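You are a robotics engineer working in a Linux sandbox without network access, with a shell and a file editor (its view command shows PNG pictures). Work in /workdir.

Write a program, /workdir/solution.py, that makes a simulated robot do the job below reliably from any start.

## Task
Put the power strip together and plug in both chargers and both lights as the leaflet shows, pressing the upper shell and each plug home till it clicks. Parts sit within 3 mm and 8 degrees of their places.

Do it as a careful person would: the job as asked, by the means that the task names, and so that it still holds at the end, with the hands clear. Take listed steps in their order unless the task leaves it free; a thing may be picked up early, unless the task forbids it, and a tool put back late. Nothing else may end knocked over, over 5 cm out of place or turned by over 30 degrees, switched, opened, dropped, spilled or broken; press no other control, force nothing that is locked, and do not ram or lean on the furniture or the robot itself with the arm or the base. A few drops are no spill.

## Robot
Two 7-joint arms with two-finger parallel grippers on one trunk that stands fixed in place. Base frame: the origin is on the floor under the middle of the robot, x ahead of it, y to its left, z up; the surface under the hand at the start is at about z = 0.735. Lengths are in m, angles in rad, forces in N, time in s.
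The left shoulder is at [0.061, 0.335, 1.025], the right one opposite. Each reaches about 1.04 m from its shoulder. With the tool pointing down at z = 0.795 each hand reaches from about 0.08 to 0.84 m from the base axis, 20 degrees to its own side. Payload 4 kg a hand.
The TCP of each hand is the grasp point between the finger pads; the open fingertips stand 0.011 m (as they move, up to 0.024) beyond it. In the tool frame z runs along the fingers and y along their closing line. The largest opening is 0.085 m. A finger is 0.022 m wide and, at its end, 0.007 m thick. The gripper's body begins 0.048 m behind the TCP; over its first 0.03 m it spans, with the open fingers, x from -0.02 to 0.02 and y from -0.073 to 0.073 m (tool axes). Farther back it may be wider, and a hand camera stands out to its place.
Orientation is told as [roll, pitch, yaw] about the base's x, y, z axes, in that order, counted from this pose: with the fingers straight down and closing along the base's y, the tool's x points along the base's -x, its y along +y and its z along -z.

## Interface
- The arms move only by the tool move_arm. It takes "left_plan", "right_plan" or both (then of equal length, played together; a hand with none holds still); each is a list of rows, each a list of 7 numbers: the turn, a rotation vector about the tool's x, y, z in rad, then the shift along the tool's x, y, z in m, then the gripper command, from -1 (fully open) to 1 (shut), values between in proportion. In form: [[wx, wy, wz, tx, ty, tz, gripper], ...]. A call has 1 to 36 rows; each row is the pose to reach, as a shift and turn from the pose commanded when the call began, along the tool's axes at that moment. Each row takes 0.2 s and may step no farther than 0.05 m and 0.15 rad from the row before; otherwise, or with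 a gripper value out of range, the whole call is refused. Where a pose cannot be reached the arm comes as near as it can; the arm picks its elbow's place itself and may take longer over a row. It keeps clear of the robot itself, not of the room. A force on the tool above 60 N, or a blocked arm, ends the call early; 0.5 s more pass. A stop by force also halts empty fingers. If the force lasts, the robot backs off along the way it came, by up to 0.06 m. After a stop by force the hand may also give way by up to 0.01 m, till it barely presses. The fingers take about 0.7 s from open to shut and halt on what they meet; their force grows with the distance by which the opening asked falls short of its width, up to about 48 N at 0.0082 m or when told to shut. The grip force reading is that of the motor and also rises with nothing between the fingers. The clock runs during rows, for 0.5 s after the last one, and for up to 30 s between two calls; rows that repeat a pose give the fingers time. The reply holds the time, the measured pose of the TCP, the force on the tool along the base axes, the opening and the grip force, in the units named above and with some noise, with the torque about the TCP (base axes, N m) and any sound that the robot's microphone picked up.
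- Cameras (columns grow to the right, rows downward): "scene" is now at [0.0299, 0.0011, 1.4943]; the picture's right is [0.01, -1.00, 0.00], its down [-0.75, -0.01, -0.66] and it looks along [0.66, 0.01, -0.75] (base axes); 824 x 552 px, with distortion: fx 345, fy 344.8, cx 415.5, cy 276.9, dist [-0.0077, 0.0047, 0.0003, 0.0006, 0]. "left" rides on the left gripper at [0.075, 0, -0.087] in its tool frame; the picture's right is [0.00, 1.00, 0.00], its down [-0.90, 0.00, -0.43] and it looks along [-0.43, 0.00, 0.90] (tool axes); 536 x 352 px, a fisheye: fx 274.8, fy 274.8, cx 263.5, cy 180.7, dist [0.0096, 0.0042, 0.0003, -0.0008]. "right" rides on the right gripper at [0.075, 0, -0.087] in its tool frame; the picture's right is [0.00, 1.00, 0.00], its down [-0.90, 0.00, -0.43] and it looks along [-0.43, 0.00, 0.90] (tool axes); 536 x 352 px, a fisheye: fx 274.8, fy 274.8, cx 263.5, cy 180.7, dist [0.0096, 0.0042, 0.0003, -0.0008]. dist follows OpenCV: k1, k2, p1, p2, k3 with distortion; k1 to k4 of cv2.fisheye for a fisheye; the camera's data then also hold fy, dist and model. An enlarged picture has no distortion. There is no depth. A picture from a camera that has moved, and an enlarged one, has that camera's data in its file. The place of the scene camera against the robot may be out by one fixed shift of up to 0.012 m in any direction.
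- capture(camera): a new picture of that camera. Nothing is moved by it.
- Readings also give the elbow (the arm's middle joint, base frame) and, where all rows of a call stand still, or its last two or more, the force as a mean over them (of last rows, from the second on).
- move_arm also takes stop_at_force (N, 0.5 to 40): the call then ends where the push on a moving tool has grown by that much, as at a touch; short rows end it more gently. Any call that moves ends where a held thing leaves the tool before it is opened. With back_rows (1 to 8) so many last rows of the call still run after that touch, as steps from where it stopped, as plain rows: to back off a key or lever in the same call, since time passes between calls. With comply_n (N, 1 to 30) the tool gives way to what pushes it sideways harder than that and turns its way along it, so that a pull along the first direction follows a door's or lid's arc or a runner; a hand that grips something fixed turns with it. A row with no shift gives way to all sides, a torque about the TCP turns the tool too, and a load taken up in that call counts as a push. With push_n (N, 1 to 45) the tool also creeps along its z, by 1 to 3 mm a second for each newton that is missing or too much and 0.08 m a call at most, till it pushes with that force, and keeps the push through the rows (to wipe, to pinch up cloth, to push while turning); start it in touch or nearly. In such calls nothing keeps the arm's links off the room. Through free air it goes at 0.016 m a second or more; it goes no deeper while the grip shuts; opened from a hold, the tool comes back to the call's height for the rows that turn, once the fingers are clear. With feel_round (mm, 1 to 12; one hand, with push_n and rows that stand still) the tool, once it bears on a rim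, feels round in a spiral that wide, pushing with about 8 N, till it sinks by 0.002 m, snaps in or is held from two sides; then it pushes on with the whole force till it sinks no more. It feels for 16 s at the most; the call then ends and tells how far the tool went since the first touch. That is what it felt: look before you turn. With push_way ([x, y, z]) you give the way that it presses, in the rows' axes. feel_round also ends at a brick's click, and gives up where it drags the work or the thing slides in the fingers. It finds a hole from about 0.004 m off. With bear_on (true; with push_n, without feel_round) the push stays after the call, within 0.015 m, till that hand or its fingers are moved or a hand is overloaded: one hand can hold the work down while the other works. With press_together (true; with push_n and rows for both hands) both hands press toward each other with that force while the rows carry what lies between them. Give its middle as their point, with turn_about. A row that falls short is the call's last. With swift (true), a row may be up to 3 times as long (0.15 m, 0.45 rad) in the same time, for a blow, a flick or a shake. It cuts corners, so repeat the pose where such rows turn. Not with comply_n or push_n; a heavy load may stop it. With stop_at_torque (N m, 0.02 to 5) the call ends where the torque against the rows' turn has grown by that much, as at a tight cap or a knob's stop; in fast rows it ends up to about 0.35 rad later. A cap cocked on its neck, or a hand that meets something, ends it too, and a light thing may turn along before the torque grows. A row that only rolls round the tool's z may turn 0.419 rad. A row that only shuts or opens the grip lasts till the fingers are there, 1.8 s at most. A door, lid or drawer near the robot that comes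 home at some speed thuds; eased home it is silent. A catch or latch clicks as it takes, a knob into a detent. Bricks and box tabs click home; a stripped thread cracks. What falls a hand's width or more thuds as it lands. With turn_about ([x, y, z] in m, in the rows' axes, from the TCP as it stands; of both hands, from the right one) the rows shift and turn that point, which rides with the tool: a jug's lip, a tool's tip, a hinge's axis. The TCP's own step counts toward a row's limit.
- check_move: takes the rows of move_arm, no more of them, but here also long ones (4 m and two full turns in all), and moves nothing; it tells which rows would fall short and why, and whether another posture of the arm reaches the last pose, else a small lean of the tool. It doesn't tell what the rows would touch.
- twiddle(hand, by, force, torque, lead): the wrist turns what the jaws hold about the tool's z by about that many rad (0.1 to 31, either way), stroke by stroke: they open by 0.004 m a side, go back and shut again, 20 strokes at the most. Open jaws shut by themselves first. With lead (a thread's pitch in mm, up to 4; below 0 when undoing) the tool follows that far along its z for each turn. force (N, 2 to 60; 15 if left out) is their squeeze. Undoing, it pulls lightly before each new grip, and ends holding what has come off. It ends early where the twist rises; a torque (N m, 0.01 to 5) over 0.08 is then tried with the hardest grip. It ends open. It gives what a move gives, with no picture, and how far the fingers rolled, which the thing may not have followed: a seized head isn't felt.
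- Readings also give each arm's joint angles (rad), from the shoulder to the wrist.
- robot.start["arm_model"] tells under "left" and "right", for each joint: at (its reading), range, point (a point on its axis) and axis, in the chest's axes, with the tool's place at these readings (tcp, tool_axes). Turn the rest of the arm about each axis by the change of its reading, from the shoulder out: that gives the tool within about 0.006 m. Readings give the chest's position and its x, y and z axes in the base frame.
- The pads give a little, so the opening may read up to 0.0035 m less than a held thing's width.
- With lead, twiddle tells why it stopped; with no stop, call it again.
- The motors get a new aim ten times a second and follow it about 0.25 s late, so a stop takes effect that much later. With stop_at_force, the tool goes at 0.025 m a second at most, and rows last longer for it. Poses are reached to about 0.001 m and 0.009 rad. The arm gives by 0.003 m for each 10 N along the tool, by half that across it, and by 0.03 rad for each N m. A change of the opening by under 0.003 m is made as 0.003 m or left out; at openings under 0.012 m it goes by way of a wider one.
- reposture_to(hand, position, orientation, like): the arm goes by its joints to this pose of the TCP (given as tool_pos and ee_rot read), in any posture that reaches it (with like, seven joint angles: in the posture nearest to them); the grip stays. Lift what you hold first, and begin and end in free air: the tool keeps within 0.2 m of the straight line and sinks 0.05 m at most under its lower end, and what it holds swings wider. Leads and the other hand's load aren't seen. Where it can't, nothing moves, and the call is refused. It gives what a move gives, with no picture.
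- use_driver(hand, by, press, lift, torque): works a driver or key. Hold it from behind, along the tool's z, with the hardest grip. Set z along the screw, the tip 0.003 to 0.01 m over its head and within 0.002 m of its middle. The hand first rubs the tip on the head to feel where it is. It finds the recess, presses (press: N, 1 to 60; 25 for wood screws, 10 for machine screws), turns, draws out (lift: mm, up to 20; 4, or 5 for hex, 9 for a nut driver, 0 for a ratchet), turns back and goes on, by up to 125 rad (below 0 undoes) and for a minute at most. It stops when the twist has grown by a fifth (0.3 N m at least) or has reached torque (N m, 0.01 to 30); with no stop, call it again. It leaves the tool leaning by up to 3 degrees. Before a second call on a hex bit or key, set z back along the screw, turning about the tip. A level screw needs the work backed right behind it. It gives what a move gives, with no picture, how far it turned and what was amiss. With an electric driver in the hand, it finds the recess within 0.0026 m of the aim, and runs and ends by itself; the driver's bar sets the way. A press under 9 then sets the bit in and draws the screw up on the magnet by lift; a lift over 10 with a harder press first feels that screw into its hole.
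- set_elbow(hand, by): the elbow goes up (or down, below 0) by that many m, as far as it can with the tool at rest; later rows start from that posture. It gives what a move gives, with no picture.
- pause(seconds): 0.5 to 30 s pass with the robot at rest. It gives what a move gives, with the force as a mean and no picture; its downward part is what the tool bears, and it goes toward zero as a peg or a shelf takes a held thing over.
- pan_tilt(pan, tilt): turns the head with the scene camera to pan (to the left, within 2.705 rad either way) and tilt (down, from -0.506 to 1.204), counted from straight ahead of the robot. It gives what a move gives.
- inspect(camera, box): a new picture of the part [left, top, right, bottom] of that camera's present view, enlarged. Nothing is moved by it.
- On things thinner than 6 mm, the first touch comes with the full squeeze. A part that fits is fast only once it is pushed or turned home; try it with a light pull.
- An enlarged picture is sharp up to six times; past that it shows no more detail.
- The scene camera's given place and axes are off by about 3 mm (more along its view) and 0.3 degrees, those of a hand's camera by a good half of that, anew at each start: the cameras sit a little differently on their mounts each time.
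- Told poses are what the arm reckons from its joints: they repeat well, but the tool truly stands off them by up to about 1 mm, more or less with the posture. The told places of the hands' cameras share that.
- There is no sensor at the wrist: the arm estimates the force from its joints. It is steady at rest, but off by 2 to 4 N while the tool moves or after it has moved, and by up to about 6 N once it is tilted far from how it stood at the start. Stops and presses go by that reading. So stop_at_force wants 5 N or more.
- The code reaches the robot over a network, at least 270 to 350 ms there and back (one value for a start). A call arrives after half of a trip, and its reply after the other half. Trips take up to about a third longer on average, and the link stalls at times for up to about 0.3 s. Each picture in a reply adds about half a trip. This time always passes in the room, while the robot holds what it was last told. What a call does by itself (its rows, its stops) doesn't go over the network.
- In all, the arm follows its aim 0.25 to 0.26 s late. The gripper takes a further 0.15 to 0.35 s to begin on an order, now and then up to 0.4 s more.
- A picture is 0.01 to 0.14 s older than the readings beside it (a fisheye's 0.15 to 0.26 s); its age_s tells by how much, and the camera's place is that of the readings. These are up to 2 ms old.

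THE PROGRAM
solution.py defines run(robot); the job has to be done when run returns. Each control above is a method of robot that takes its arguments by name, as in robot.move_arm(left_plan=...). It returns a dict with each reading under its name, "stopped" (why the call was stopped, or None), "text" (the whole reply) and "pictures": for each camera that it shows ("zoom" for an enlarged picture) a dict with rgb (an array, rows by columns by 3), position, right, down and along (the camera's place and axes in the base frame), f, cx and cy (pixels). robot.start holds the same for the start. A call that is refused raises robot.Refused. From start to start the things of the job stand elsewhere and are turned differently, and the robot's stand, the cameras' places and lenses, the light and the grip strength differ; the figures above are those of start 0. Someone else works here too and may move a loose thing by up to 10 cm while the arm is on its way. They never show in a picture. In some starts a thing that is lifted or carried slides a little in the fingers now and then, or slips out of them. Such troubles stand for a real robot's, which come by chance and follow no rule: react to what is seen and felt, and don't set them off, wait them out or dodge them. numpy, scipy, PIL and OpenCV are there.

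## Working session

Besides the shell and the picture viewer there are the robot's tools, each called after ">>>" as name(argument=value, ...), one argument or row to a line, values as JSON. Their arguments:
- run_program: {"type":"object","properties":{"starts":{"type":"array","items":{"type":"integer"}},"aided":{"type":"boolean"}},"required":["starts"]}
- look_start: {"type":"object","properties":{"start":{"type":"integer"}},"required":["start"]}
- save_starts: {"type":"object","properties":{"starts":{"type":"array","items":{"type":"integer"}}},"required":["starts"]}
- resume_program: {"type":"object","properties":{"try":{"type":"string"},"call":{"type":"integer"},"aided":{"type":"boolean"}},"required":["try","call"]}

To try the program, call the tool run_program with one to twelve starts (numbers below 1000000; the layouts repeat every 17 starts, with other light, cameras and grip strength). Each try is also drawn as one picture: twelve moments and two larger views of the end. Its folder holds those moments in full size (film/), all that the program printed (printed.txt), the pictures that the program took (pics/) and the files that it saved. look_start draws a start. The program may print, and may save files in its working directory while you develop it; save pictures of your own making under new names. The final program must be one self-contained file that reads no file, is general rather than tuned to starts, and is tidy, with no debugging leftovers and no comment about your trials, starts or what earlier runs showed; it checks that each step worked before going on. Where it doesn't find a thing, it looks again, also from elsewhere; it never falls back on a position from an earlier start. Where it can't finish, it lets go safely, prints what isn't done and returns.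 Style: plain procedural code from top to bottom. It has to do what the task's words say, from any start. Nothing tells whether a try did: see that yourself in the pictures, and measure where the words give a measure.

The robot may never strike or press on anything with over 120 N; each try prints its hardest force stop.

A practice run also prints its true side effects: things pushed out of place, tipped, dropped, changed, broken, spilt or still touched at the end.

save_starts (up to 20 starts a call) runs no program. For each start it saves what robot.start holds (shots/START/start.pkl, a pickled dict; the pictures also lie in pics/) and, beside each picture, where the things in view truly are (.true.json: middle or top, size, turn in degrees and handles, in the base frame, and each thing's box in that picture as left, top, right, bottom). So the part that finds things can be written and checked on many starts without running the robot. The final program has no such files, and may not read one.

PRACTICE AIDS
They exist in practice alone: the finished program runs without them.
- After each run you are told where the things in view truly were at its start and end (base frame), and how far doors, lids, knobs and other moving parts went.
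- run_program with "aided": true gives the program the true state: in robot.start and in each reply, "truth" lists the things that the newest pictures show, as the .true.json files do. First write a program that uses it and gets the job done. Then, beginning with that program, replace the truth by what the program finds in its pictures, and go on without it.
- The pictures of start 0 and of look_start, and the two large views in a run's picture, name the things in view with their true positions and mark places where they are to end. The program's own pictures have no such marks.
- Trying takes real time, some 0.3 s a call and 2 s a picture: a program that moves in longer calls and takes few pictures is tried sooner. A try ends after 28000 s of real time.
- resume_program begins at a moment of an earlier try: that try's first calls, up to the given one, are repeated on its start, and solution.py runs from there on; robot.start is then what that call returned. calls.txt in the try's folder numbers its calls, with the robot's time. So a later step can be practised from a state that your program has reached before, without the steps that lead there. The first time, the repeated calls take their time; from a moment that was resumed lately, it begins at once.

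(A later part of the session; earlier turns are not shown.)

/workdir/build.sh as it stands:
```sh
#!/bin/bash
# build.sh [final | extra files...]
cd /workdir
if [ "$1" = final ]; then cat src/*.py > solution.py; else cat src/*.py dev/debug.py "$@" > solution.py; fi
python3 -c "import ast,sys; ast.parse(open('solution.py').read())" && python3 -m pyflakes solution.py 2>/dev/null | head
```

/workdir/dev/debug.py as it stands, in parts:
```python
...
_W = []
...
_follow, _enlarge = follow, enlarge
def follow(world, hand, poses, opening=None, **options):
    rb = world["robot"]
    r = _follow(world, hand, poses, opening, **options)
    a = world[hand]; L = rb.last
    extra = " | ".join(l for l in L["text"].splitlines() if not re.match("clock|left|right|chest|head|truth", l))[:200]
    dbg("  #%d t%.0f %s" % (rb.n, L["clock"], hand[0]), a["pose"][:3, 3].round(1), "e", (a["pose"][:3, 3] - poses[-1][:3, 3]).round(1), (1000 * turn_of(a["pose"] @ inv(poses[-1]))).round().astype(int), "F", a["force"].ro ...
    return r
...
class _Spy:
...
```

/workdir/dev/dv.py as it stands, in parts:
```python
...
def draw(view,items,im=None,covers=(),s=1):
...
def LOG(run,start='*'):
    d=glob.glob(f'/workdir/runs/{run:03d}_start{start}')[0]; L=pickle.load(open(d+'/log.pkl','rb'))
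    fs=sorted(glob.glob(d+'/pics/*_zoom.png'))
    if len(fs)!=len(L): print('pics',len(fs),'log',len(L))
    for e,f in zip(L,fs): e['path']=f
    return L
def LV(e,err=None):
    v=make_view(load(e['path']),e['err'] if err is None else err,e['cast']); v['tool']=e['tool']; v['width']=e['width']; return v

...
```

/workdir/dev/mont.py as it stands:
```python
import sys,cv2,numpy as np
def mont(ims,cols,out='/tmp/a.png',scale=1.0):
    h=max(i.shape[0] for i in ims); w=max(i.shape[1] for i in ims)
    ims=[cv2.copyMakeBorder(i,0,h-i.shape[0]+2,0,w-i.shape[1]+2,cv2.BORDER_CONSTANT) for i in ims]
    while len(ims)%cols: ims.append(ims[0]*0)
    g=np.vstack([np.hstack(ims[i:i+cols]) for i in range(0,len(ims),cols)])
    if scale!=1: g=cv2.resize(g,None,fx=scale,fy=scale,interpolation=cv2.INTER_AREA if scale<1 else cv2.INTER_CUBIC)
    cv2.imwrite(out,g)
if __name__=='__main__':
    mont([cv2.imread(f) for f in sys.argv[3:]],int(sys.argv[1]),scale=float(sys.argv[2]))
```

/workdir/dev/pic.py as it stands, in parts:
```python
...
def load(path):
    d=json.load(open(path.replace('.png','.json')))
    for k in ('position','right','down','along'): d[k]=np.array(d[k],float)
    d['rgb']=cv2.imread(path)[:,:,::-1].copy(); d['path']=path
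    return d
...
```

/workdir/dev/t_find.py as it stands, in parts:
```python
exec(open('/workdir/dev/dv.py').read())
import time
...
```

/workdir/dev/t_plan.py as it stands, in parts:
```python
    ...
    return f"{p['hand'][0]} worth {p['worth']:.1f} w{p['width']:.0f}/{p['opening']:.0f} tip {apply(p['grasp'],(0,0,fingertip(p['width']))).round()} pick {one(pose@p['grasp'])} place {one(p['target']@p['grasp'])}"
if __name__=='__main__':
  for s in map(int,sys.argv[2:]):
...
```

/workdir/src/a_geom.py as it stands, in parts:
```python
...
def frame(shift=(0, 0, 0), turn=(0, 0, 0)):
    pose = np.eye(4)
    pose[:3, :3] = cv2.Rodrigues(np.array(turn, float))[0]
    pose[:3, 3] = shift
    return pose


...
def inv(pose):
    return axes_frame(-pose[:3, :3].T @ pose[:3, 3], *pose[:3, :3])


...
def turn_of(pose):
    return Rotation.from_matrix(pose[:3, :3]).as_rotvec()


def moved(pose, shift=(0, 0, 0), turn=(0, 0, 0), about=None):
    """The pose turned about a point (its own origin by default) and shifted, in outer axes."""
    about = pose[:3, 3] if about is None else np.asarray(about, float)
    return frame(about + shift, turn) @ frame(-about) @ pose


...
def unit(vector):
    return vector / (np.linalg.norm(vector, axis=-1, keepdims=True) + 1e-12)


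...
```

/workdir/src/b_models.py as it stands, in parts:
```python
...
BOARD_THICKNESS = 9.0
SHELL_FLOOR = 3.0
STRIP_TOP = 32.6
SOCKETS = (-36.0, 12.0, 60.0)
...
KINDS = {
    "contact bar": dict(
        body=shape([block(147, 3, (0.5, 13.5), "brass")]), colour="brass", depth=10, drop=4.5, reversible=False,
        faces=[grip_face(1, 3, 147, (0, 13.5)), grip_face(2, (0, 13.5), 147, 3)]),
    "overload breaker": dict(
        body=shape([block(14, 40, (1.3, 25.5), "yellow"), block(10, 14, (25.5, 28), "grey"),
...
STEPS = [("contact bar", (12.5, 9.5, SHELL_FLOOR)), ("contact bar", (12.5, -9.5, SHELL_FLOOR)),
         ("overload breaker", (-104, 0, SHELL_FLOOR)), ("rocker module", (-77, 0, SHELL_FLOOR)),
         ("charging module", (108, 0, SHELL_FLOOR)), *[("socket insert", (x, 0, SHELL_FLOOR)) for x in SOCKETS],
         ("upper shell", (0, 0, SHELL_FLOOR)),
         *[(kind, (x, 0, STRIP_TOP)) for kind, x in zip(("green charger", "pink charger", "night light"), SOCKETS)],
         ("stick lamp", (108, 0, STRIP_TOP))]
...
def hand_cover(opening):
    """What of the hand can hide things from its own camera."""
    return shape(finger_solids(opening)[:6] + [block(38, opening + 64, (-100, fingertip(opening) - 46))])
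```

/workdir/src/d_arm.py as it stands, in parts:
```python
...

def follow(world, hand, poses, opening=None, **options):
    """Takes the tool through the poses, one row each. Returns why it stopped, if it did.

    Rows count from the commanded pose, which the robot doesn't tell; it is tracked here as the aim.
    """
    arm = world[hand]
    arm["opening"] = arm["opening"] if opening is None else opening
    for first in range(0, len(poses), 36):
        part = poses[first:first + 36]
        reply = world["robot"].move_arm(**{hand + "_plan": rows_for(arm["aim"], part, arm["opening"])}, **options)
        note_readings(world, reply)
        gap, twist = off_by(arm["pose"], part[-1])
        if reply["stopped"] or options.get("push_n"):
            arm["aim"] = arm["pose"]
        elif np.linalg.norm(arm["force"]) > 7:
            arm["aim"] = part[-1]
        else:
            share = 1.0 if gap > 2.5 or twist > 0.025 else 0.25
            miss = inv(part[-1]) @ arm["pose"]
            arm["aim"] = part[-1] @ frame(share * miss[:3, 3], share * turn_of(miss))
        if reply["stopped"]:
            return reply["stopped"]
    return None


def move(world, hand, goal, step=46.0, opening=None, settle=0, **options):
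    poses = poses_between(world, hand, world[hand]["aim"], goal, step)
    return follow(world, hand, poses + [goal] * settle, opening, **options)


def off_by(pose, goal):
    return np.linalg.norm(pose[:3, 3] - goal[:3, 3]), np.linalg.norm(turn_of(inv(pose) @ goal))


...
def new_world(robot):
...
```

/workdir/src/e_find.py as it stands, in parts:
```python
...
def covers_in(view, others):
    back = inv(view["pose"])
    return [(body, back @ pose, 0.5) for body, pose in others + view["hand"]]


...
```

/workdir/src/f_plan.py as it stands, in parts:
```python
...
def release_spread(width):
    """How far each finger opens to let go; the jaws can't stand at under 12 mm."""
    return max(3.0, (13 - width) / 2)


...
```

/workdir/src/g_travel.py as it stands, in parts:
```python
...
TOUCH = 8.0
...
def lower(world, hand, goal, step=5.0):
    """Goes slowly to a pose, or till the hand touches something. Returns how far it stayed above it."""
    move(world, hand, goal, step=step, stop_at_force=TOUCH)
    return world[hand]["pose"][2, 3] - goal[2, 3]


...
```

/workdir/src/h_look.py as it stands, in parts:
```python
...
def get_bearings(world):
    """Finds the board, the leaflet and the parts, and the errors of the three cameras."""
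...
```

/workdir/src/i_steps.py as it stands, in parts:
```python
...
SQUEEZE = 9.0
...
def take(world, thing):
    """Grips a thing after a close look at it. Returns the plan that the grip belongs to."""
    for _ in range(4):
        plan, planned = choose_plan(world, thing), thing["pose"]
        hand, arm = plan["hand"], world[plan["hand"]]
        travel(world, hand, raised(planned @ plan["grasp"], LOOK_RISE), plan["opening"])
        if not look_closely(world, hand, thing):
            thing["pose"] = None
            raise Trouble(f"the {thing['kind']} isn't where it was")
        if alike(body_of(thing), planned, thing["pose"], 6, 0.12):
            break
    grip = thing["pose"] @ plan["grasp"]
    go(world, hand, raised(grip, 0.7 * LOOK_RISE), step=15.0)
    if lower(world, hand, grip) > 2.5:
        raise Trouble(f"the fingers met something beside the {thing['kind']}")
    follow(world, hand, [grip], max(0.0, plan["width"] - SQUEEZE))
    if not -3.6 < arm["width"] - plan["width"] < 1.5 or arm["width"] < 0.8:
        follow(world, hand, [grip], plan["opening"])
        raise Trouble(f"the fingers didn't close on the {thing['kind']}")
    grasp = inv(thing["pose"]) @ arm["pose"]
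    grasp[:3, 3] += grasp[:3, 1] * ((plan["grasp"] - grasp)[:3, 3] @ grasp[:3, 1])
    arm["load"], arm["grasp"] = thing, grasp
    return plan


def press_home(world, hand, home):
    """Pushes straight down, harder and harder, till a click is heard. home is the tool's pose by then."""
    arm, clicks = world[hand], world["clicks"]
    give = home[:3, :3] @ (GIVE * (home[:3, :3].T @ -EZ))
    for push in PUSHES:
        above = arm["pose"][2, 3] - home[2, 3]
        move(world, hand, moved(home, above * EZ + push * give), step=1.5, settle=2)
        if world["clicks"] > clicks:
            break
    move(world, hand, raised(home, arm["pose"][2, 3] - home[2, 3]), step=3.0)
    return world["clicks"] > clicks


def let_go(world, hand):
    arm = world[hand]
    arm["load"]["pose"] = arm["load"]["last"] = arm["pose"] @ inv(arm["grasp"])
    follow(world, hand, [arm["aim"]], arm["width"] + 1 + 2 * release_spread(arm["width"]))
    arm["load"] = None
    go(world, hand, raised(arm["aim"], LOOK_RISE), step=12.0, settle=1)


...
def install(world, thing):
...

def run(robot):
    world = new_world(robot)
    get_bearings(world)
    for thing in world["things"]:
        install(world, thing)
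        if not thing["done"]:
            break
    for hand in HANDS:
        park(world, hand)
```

```bash
cd /workdir; cat runs/010_start0/log.txt; ls runs/010_start0
```

```text
  repost left [-0.506, 0.166, -0.07, 1.834, 0.009, 1.145, 2.375] None
  repost right [-0.529, 0.164, -0.101, 1.836, 0.019, 1.141, 2.363] None
  #3 pic 0 scene f 581 get_bearings
     fit find_board JIG d [ 5.  -4.2  0. ] deg [ 0.   0.  -0.2] sc 0.03 sup -196
     fit find_board JIG d [ 1.  -1.1 -0. ] deg [-0.   0.  -0.2] sc 0.39 sup 355
  #4 pic 1 scene f 1338 scene_views
  #5 pic 2 scene f 1251 scene_views
  #6 t12 l [597.7  92.7 834.9] e [ 0.8  0.3 -1.1] [ 3 -1  1] F [-1 -1  0] w85.2 0N 
  #7 pic 3 left f 897 calibrate
  #8 t15 l [598.1 122.9 835.8] e [ 1.   0.5 -0.2] [ 5  2 -2] F [-1 -2 -1] w85.2 0N 
  #9 pic 4 left f 956 calibrate
  #10 t20 l [597.5  72.8 834.9] e [ 0.7  0.4 -1.1] [ 0  2 -2] F [ 0 -2  0] w85.2 0N 
  #11 pic 5 left f 1025 calibrate
  CAMERA [ 0.13  0.74 -0.13] [0.09 0.   0.08] strip [608.61  -9.93 744.  ] -90.26 sc 0.50
  #12 t25 l [ 379.1  479.  1000. ] e [-0.9 -1.   0. ] [ 5  0 -1] F [-1 -1 -1] w85.2 0N 
  #13 t28 r [ 609.2 -110.3  835.6] e [ 1.  -0.4 -0.4] [-3  4  1] F [ 0  0 -1] w85.2 0N 
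  #14 pic 6 right f 903 calibrate
  #15 t32 r [ 608.4 -140.3  836.2] e [ 0.4 -0.4  0.2] [ 3 -2 -5] F [0 2 0] w85.2 0N 
  #16 pic 7 right f 964 calibrate
  #17 t36 r [608.6 -90.4 836.1] e [ 0.3 -0.5  0.1] [ 4 -3  0] F [ 2  0 -2] w85.2 0N 
  #18 pic 8 right f 1016 calibrate
  CAMERA [-0.74  1.02 -3.85] [ 0.14  0.11 -0.25] strip [609.1  -10.58 744.  ] -89.85 sc 0.54
  CAMERA [ -4.06  -0.9  -10.74] [0.02 0.23 0.19] strip [609.1  -10.58 744.  ] -89.85 sc 0.54
     fit get_bearings LEAFLET d [1.  0.9 2. ] deg [ 0.2  0.1 -0. ] sc 0.56 sup 523
  SURVEY contact bar [714.8   4.9 751. ] tilt 0 /0 err [-0.2 -0.1 -0. ] flat
  SURVEY contact bar [774.6   5.4 751. ] tilt 0 /0 err [-0.4  0.4 -0. ] flat
  SURVEY overload breaker [580.2 245.6 761. ] tilt 0 /0 err [0.2 0.6 1. ] flat
  SURVEY rocker module [590.2 180.  761.4] tilt 0 /0 err [0.2 0.  0.4] flat
  SURVEY charging module [669.8 235.7 759.4] tilt 0 /0 err [-0.2  0.7  0.4] flat
  SURVEY socket insert [ 610.7 -226.3  759.4] tilt 0 /0 err [ 0.7 -1.3  0.4] flat
  SURVEY socket insert [750.3 150.7 759.4] tilt 0 /0 err [0.3 0.7 0.4] flat
  SURVEY socket insert [760.  231.3 759.4] tilt 0 /0 err [0.  1.3 0.4] flat
  SURVEY upper shell [669.8 316.3 758.8] tilt 0 /0 err [-0.2  1.3 -0.2] flat
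  SURVEY green charger [ 685.1 -337.4  756. ] tilt 90 /90 err [ 0.1 -0.4 -0. ] flat
  SURVEY pink charger [ 778.6 -399.5  745.6] tilt 80 /76 err [ 5.6 -3.5 -6.4] 
  SURVEY night light [ 625.4 -300.5  759. ] tilt 90 /90 err [ 0.4 -0.5  0. ] flat
  SURVEY stick lamp [ 754.8 -146.4  772.7] tilt 0 /0 err [ 4.8 -1.4 -4.3] flat
  7.6s
== contact bar (call 18)
  PLAN l worth -5.4 w3/17 tip [ 0.  0. 14.] pick yaw 90 lean 40H r723 place yaw 90 lean 40H r575 0.4s
  #20 t50 r [ 379.8 -480.2 1001. ] e [-0.2 -0.2  1. ] [-1 -3 -1] F [ 2  2 -2] w85.2 0N 
  #21 t54 l [775.7  21.6 822.4] e [1.1 0.3 1. ] [-2 -2  3] F [-1 -2  1] w16.8 0N 
  #22 pic 9 left f 515 look_closely
     fit judge contact bar d [-0.4 -0.1 -0. ] deg [ 0.1  0.1 -0.3] sc 0.73 sup 102
     fit note_pose contact bar d [-0.   0.1 -0. ] deg [ 0. -0. -0.] sc 0.73 sup 99
     fit note_pose contact bar d [-0. -0. -0.] deg [ 0. -0. -0.] sc 0.73 sup 99
  LOOK True [774.2   5.3 751. ] tilt 0 /0 err [-0.8  0.3 -0. ] flat 0.1s
  #23 t56 l [775.3  21.5 808.3] e [1.  0.3 0.3] [-2 -2  0] F [ 0 -2  0] w16.8 0N 
  #24 t58 l [774.3  21.6 776.7] e [0.  0.4 0.2] [-2 -2  0] F [ 0 -2  0] w16.8 0N 8.0 
  #25 t60 l [774.4  21.6 776.8] e [0.1 0.4 0.3] [-2 -2  0] F [ 0 -2  0] w2.9 42N 
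  #26 t61 l [774.5  22.1 821.2] e [ 0.2  0.8 -0.2] [ 1 -1  0] F [ 0 -3 -1] w2.9 42N 
  #27 t63 l [618.2  -6.4 821.6] e [-0.4  0.4  0.2] [ 2  0 -2] F [ 0 -3  0] w2.9 42N 
  #28 pic 10 left f 414 look_at_load
     fit look_at_load contact bar d [-0.5 -0.2 -0. ] deg [ 0.   0.1 -0.1] sc 0.69 sup 71
     fit strip_seen JIG d [-0.8  0.8 -0.2] deg [-0.  -0.  -0.3] sc 0.54 sup 180
  LOAD [618.4 -23.1 795.7] tilt 0 /0 err [-1.6  0.9 -0.3] home z 779.7
  #29 t65 l [618.6  -5.5 821.3] e [ 0.4 -0.4 -0.2] [0 1 4] F [ 0 -3  0] w2.9 42N 
  #30 t67 l [618.5  -5.6 793.9] e [ 0.3 -0.5  0.2] [-2  1  3] F [-1 -2 -1] w2.9 42N 8.0 
  #31 t69 l [618.2  -5.  784.5] e [0.  0.1 0.3] [-2  1  3] F [-2 -2 -1] w2.9 43N 8.0 
  #32 t70 l [618.3  -5.  784.7] e [0.1 0.1 0.5] [ 0 -1  3] F [-2 -2  0] w14.0 0N 
  #33 t72 l [618.   -5.  829.5] e [-0.2  0.1  0.1] [ 0 -1  2] F [ 0 -2  0] w14.0 0N 
  #34 pic 11 left f 490 check_seat
     fit strip_seen JIG d [-0.9  1.2 -0.2] deg [-0.  -0.  -0.1] sc 0.55 sup 124
     fit check_seat contact bar d [ 0.5 -0.3  0.3] deg [-0.3  0.1 -0.1] sc 0.77 sup 107
== contact bar (call 34)
  PLAN l worth -1.4 w3/17 tip [0. 0. 9.] pick yaw 90 lean 10H r710 place yaw 90 lean 10H r620 0.5s
  #36 t76 l [715.    9.1 822.8] e [ 0.2 -0.1 -0. ] [ 0  3 -5] F [-1 -2 -1] w16.8 0N 
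  #37 pic 12 left f 500 look_closely
     fit judge contact bar d [-0.4  0.  -0.7] deg [ 0.9 -0.1 -0.4] sc 0.70 sup 107
     fit note_pose contact bar d [-0.   0.3 -0. ] deg [ 0. -0.  0.] sc 0.70 sup 106
     fit note_pose contact bar d [-0.  -0.  -0.1] deg [ 0.1 -0.  -0. ] sc 0.70 sup 107
  LOOK True [714.4   5.  751. ] tilt 0 /0 err [-0.6  0.  -0. ] flat 0.1s
  #38 t78 l [714.7   9.3 809.4] e [ 0.3 -0.   0.1] [ 0 -3  1] F [-1 -2 -1] w16.8 0N 
  #39 t80 l [713.8   9.  777.6] e [-0.6 -0.3 -0.2] [ 0 -3  1] F [ 0 -2 -1] w16.8 0N 8.0 
  #40 t81 l [713.9   8.9 778.1] e [-0.5 -0.4  0.3] [ 0 -3  1] F [ 0 -2 -1] w2.9 42N 
  #41 t83 l [714.5   8.5 823.1] e [ 0.2 -0.7  0.5] [ 0 -2  1] F [-2 -2 -1] w2.9 43N 
  #42 t85 l [598.9 -18.3 822.3] e [-0.7  0.9 -0.3] [ 1  3 -1] F [ 0 -1 -1] w2.9 42N 
  #43 pic 13 left f 360 look_at_load
     fit look_at_load contact bar d [ 0.1 -0.4 -0.2] deg [ 0.1 -0.2  0.1] sc 0.63 sup 48
     fit strip_seen JIG d [-0.3  1.  -0. ] deg [ 0.  -0.  -0.1] sc 0.64 sup 142
  LOAD [599.3 -22.1 795. ] tilt 0 /1 err [-0.7  0.9 -0. ] home z 781.3
  #44 t87 l [599.2 -17.1 822.5] e [ 0.2  0.9 -0.1] [ 4  4 -4] F [ 0 -2 -1] w2.9 42N 
  #45 t89 l [598.9 -17.5 795.4] e [-0.1  0.5  0.1] [ 4  4 -4] F [-1 -2 -1] w2.9 42N 8.0 
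  #46 t90 l [599.2 -17.7 786. ] e [0.2 0.3 0.2] [ 4  4 -4] F [-1 -3 -1] w2.9 42N 8.0 
  #47 t92 l [599.3 -17.9 785.9] e [0.2 0.  0. ] [ 3 -6 -3] F [-1 -2  0] w14.0 0N 
  #48 t94 l [599.2 -17.7 830.7] e [ 0.1  0.2 -0.2] [ 2 -4 -3] F [-1 -2 -1] w14.0 0N 
  #49 pic 14 left f 460 check_seat
     fit strip_seen JIG d [-0.6  1.  -0. ] deg [ 0.  -0.  -0.2] sc 0.63 sup 140
     fit check_seat contact bar d [ 0.6 -0.2  0.1] deg [-0.   0.1 -0.5] sc 0.76 sup 62
== overload breaker (call 49)
  PLAN l worth 1.0 w14/28 tip [ 0.  0. 14.] pick yaw 186 lean 0 r531 place yaw 180 lean 0 r603 1.6s
  #51 t101 l [579.5 245.1 827.5] e [-0.7 -0.5 -0.1] [-3 -1  1] F [-1 -2 -2] w27.9 0N 
  #52 pic 15 left f 1026 look_closely
     fit judge overload breaker d [-1.3 -0.8  0.6] deg [-0.   0.2 -0.3] sc 0.46 sup 57
     fit note_pose overload breaker d [-0.  -0.   0.1] deg [-0.  0.  0.] sc 0.45 sup 56
     fit note_pose overload breaker d [-0. -0. -0.] deg [-0.  0. -0.] sc 0.46 sup 57
  LOOK True [578.6 244.7 761.1] tilt 0 /0 err [-1.4 -0.3  1.1] flat 0.3s
  #53 t103 l [578.2 244.9 814. ] e [-0.4  0.2 -0.1] [-3 -1  6] F [-2 -2 -1] w27.9 0N 
  #54 t105 l [578.  244.5 782.3] e [-0.6 -0.2 -0.3] [-3 -1  4] F [-1 -2  0] w27.9 0N 8.0 
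  #55 t106 l [578.9 244.3 782.3] e [ 0.3 -0.4 -0.3] [-3 -1  4] F [ 0 -2  0] w14.0 33N 
  #56 t108 l [578.8 245.1 826.3] e [0.1 0.5 0.3] [-2 -1  3] F [-1 -2 -1] w14.0 33N 
  #57 t110 l [608.6  93.1 825.5] e [-0.4 -0.3 -0.5] [-4  3 -1] F [-1 -2 -2] w14.0 33N 
  #58 pic 16 left f 598 look_at_load
     fit look_at_load overload breaker d [-0.1 -0.5  0. ] deg [0.  0.4 0.2] sc 0.37 sup 28
     fit strip_seen JIG d [-0.4  0.7  0.1] deg [-0.  -0.  -0.1] sc 0.59 sup 118
  LOAD [608.5  93.5 804.4] tilt 0 /0 err [-2.5  0.5  0.4] home z 785.2
  #59 t112 l [608.7  93.1 825.4] e [-0.4 -0.7 -0.4] [ 7  4 -5] F [-1 -2 -1] w14.0 33N 
  #60 t114 l [609.1  94.1 798.9] e [-0.   0.3 -0.3] [ 5  4 -5] F [-1 -1  0] w14.0 33N 8.0 
  #61 t117 l [609.2  93.7 786. ] e [ 0.1 -0.1  3.3] [ 1 -5  2] F [-4 -1  7] w14.0 32N 8.0 
  #62 t119 l [609.1  93.7 786. ] e [-0.  -0.1  3.3] [ 1 -5  2] F [-1 -2  0] w20.8 0N 
  #63 t120 l [609.3  93.8 827.3] e [ 0.2  0.1 -3.7] [0 0 0] F [-2 -2  0] w20.8 0N 
  #64 pic 17 left f 822 check_seat
     fit strip_seen JIG d [-0.8  0.2  0.2] deg [ 0.   0.  -0.2] sc 0.61 sup 135
     fit check_seat overload breaker d [ 0.8 -0.1  1.9] deg [-0.1  0.   0.2] sc 0.53 sup 65
== rocker module (call 64)
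  PLAN l worth 1.2 w40/54 tip [ 0.  0. 14.] pick yaw 85 lean 5H r550 place yaw 90 lean 5H r602 1.5s
  #66 t127 l [590.1 181.9 826.4] e [-0.2 -0.1  0.9] [-1  0 -4] F [ 0  0 -2] w54.0 0N 
  #67 pic 18 left f 1011 look_closely
     fit judge rocker module d [-0.8  0.6  0.5] deg [ 0.3  0.  -0.7] sc 0.55 sup 96
     fit note_pose rocker module d [-0.  -0.1  0.1] deg [ 0. -0. -0.] sc 0.54 sup 91
     fit note_pose rocker module d [-0. -0.  0.] deg [ 0.  0. -0.] sc 0.55 sup 96
  LOOK True [589.4 180.7 761.5] tilt 0 /0 err [-0.6  0.7  0.5] flat 0.1s
  #68 t129 l [589.8 182.7 812.3] e [0.2 0.  0.2] [0 2 0] F [ 0 -1 -1] w54.0 0N 
  #69 t131 l [589.  182.9 780.2] e [-0.6  0.2 -0.4] [0 2 0] F [-1 -2  0] w54.0 0N 8.0 
  #70 t133 l [589.2 182.8 780.7] e [-0.4  0.1  0.1] [0 2 0] F [-1 -1  0] w40.0 48N 
  #71 t135 l [590.2 183.  825.5] e [0.7 0.3 0.4] [0 1 0] F [-2 -2 -2] w40.0 47N 
  #72 t137 l [608.8  68.3 825.2] e [-0.1 -0.2  0.1] [0 3 0] F [-3 -2 -1] w40.0 47N 
  #73 pic 19 left f 557 look_at_load
     fit look_at_load rocker module d [-0.1 -0.1  0.3] deg [ 0.  -0.3 -0.1] sc 0.42 sup 43
     fit strip_seen JIG d [-0.   0.5  0.2] deg [ 0.   0.  -0.1] sc 0.53 sup 46
  LOAD [608.8  66.1 806.3] tilt 0 /0 err [-1.2  1.1  1.3] home z 783.5
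  #74 t139 l [608.7  69.3 825.2] e [-0.3 -0.1  0.1] [-3  3 -1] F [-2 -2 -1] w40.0 47N 
  #75 t141 l [609.2  69.6 797.3] e [ 0.2  0.2 -0.2] [-3  3 -1] F [ 0 -2 -2] w40.0 47N 8.0 
  #76 t143 l [609.7  69.1 785.1] e [ 0.7 -0.3  4.1] [ 1  0 -2] F [-2  0  5] w40.0 47N 8.0 
  #77 t145 l [609.5  69.1 785.2] e [-0.2  0.   0.1] [-2  1  1] F [ 0 -2 -1] w46.8 0N 
  #78 t147 l [608.7  69.3 826.1] e [-1.   0.2 -4. ] [-2  1  1] F [-1 -2 -1] w46.8 0N 
  #79 pic 20 left f 799 check_seat
     fit strip_seen JIG d [-0.1  0.1  0.3] deg [ 0.   0.  -0.2] sc 0.48 sup 78
     fit check_seat rocker module d [ 0.1 -0.5  1.6] deg [0.4 0.1 0.1] sc 0.51 sup 71
  #80 t151 l [ 379.5  479.8 1000.1] e [-0.5 -0.2  0.1] [ 1 -4 -2] F [-1 -1 -1] w46.8 0N 
calls.txt
film
film.png
log.pkl
log.txt
pics
printed.txt
solution.py
state18.pkl
state34.pkl
state49.pkl
state64.pkl
```

View /workdir/runs/010_start0/film.png

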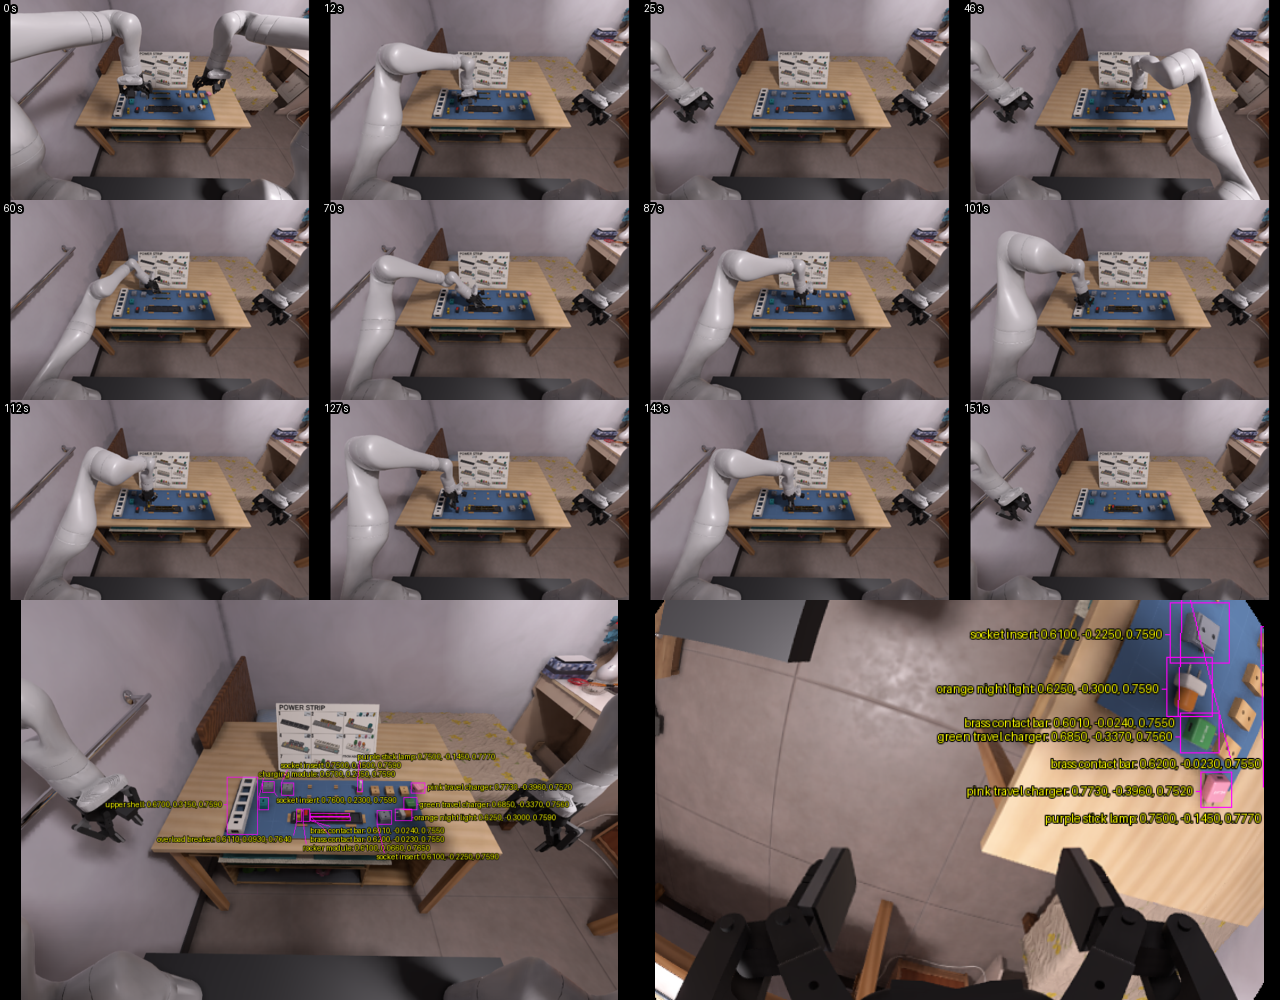

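```bash
cd /workdir && cat > dev/ov.py <<'EOF'
# ov.py run start cols scale pic... : overlays of the fits recorded for pictures
exec(open('/workdir/dev/dv.py').read())
def body_named(n): return KINDS[n]['body'] if n in KINDS else globals()[n]
def overlay(e,raw=False):
    v=LV(e); 
    if e['camera']!='scene': v['hand']=[(hand_cover(e['width']),e['tool'])]
    last={}
    for who,name,p0,p in e['fits']: last[name]=p
    im=cv2.imread(e['path'])
    if not raw: im=draw(v,[(body_named(n),p) for n,p in last.items()],im,covers_in(v,[]))
    cv2.putText(im,f"#{e['n']} {e['tag']}",(4,16),0,0.5,(255,255,255),1)
    return im
if __name__=='__main__':
    L=LOG(int(sys.argv[1]),sys.argv[2])
    mont([overlay(L[int(a.rstrip('r'))],a.endswith('r')) for a in sys.argv[5:]],int(sys.argv[3]),scale=float(sys.argv[4]))
EOF
python3 dev/ov.py 10 0 3 1.0 10 11 15 16 17 19
```

```text
(no output)
```

View /tmp/a.png

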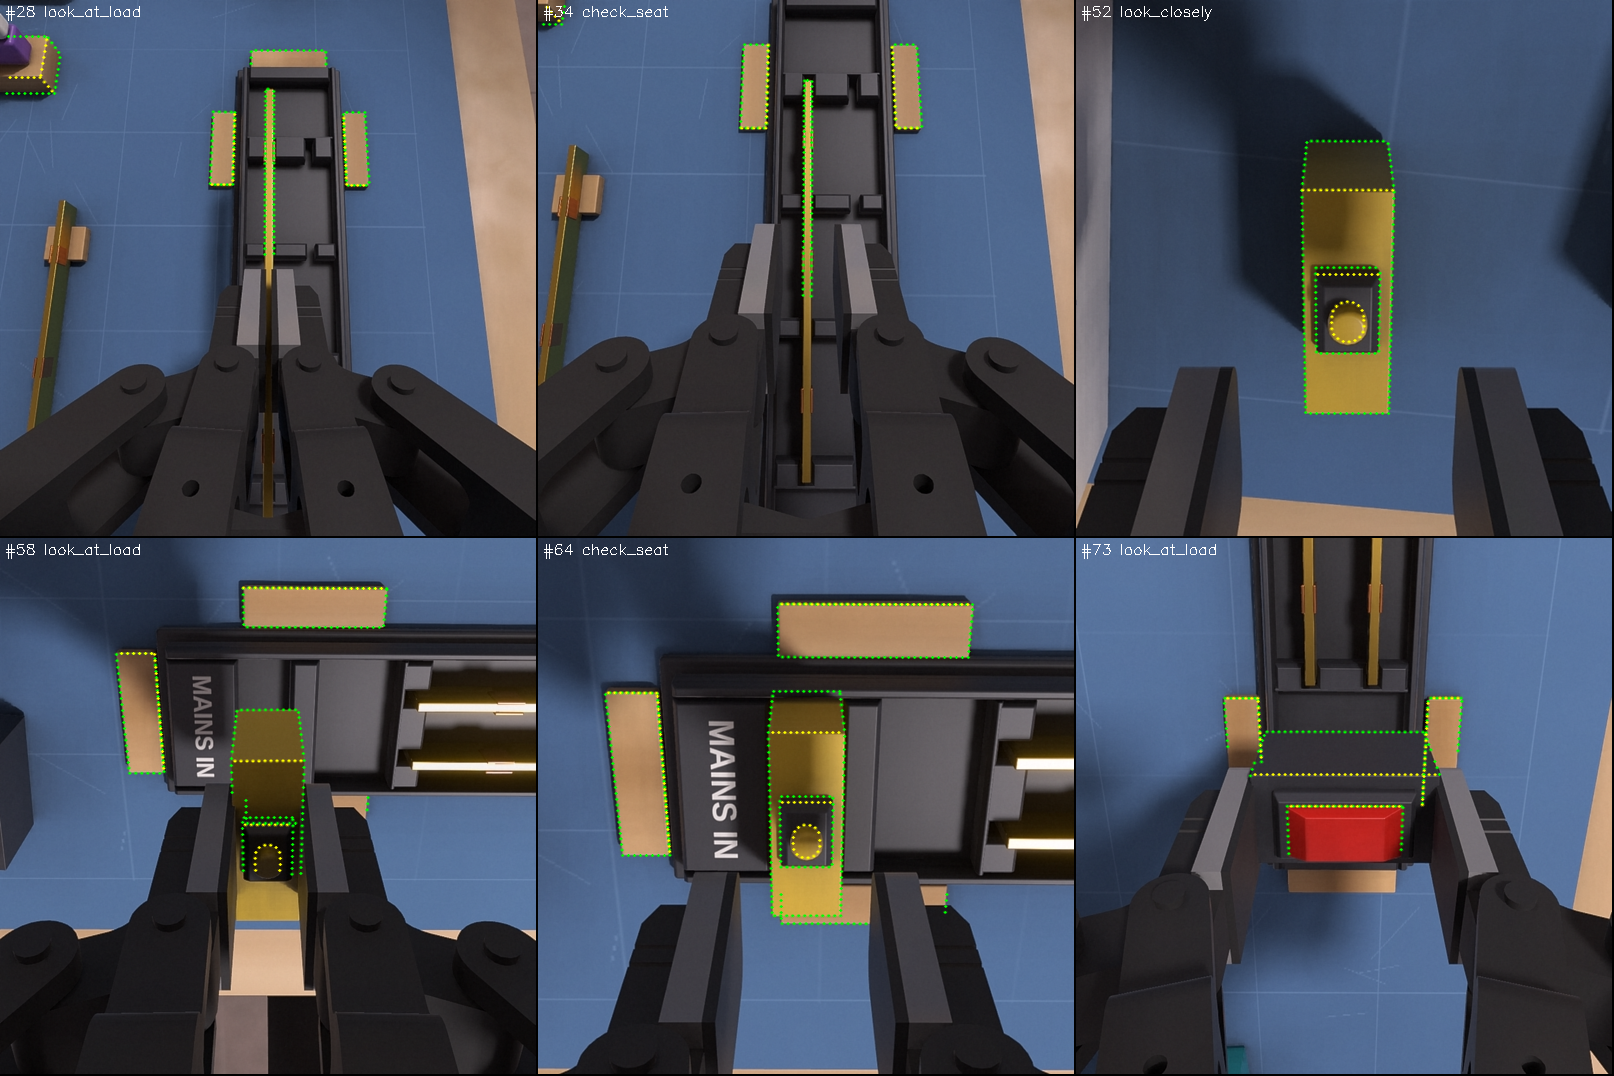

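```bash
cd /workdir && python3 - <<'EOF'
s=open('src/d_arm.py').read()
a=s.index('        gap, twist = off_by(arm["pose"], part[-1])'); b=s.index('        if reply["stopped"]:\n            return')
s=s[:a]+'''        gap, twist = off_by(arm["pose"], part[-1])
        if options.get("push_n") or (reply["stopped"] and not touching):
            arm["aim"] = arm["pose"]
        elif reply["stopped"]:
            way = unit(part[-1][:3, 3] - arm["aim"][:3, 3])
            arm["aim"] = moved(part[-1], way * (way @ (arm["pose"] - part[-1])[:3, 3]))
        elif touching:
            arm["aim"] = part[-1]
        else:
            share = 1.0 if gap > 2.5 or twist > 0.025 else 0.25
            miss = inv(part[-1]) @ arm["pose"]
            arm["aim"] = part[-1] @ frame(share * miss[:3, 3], share * turn_of(miss))
'''+s[b:]
s=s.replace('def follow(world, hand, poses, opening=None, **options):','def follow(world, hand, poses, opening=None, touching=False, **options):')
s=s.replace('''    Rows count from the commanded pose, which the robot doesn't tell; it is tracked here as the aim.
''','''    Rows count from the commanded pose, which the robot doesn't tell; it is tracked here as the aim.
    In free air the measured pose corrects the aim; while touching it doesn't, since the arm gives.
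''')
open('src/d_arm.py','w').write(s)
s=open('src/g_travel.py').read()
s=s.replace('move(world, hand, goal, step=step, stop_at_force=TOUCH)','move(world, hand, goal, step=step, touching=True, stop_at_force=TOUCH)')
open('src/g_travel.py','w').write(s)
s=open('src/i_steps.py').read()
s=s.replace('follow(world, hand, [grip], max(0.0, plan["width"] - SQUEEZE))','follow(world, hand, [arm["aim"]], max(0.0, plan["width"] - SQUEEZE), touching=True)')
s=s.replace('follow(world, hand, [grip], plan["opening"])','follow(world, hand, [arm["aim"]], plan["opening"], touching=True)')
s=s.replace('step=1.5, settle=2)','step=1.5, settle=2, touching=True)').replace('home[2, 3]), step=3.0)','home[2, 3]), step=3.0, touching=True)')
s=s.replace('2 * release_spread(arm["width"]))','2 * release_spread(arm["width"]), touching=True)')
open('src/i_steps.py','w').write(s)
s=open('src/b_models.py').read()
s=s.replace('SHELL_FLOOR = 3.0','SHELL_FLOOR = 4.0').replace('STRIP_TOP = 32.6','STRIP_TOP = 33.6')
open('src/b_models.py','w').write(s)
s=open('dev/debug.py').read()
s=s.replace('def follow(world, hand, poses, opening=None, **options):','def follow(world, hand, poses, opening=None, touching=False, **options):').replace('r = _follow(world, hand, poses, opening, **options)','r = _follow(world, hand, poses, opening, touching, **options)').replace('*options.values(), extra)','*options.values(), "STOP " + r[:60] if r else "", extra)')
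open('dev/debug.py','w').write(s)
s=open('src/i_steps.py').read()
s=s.replace('''def run(robot):
    world = new_world(robot)
    get_bearings(world)
    for thing in world["things"]:
        install(world, thing)
        if not thing["done"]:
            break
''','''def run(robot):
    world = new_world(robot)
    get_bearings(world)
    assemble(world)


def assemble(world):
    for thing in world["things"]:
        if not thing["done"]:
            install(world, thing)
        if not thing["done"]:
            break
''')
open('src/i_steps.py','w').write(s)
EOF
cat > resume.sh <<'EOF'
#!/bin/bash
# resume.sh <run folder name> <call> [extra files]: builds a solution that goes on from a saved state
cd /workdir
cat > /tmp/resume_run.py <<EOT
def run(robot):
    world = _pickle.load(open("/workdir/runs/$1/state$2.pkl", "rb"))
    world["robot"] = _Spy(robot); world["robot"].n = $2; _W.append(world)
    for t, (k, g) in zip(world["things"], STEPS): t["goal"] = g
    assemble(world)
EOT
shift; shift
./build.sh /tmp/resume_run.py "$@"
EOF
chmod +x resume.sh; ./resume.sh 010_start0 64; sed -n 60,68p runs/010_start0/calls.txt
```

```text
60 114.1 s move_arm
61 116.8 s move_arm
62 118.7 s move_arm
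63 120.5 s move_arm
64 120.9 s inspect
65 123.0 s check_move
66 127.0 s move_arm
67 127.4 s inspect
68 128.6 s move_arm
```

>>> resume_program(
  try="010_start0",
  call=64,
  aided=true,
)

```text
start 0: the program ran to its end; ended at 320 s after 109 calls; force stops 0; side effects: none; picture: runs/011_start0/film.png
truly, at the start (base frame, m): brass contact bar middle [0.715, 0.005, 0.751], turned -90.0 degrees; brass contact bar middle [0.775, 0.005, 0.751], turned -90.0 degrees; overload breaker middle [0.58, 0.245, 0.76], turned -84.0 degrees; rocker module middle [0.59, 0.18, 0.761], turned -95.0 degrees; charging module middle [0.67, 0.235, 0.759], turned -86.0 degrees; socket insert middle [0.76, 0.23, 0.759], turned -87.0 degrees; socket insert middle [0.75, 0.15, 0.759], turned -96.0 degrees; socket insert middle [0.61, -0.225, 0.759], turned -82.0 degrees; upper shell middle [0.67, 0.315, 0.759], turned 0.0 degrees; green travel charger middle [0.685, -0.337, 0.756], turned -138.0 degrees; pink travel charger middle [0.773, -0.396, 0.752], turned -90.0 degrees; orange night light middle [0.625, -0.3, 0.759], turned -82.0 degrees; purple stick lamp middle [0.75, -0.145, 0.777], turned -90.0 degrees; lower shell middle [0.61, -0.01, 0.75], turned -90.0 degrees; blue work board middle [0.67, -0.01, 0.748], turned -90.0 degrees
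truly, at the end (base frame, m): brass contact bar middle [0.601, -0.024, 0.755], turned -90.0 degrees; brass contact bar middle [0.62, -0.023, 0.755], turned -90.0 degrees; overload breaker middle [0.611, 0.093, 0.764], turned -90.0 degrees; rocker module middle [0.61, 0.066, 0.765], turned -90.0 degrees; charging module middle [0.61, -0.119, 0.763], turned -90.0 degrees; socket insert middle [0.61, 0.025, 0.763], turned -89.0 degrees; socket insert middle [0.61, -0.023, 0.763], turned -89.0 degrees; socket insert middle [0.61, -0.071, 0.763], turned -90.0 degrees; upper shell middle [0.61, -0.011, 0.763], turned -90.0 degrees; green travel charger middle [0.685, -0.337, 0.756], turned -30.0 degrees; pink travel charger middle [0.773, -0.396, 0.752], turned -90.0 degrees; orange night light middle [0.625, -0.3, 0.759], turned -82.0 degrees; purple stick lamp middle [0.75, -0.145, 0.777], turned -90.0 degrees
the green charger isn't where it was
```

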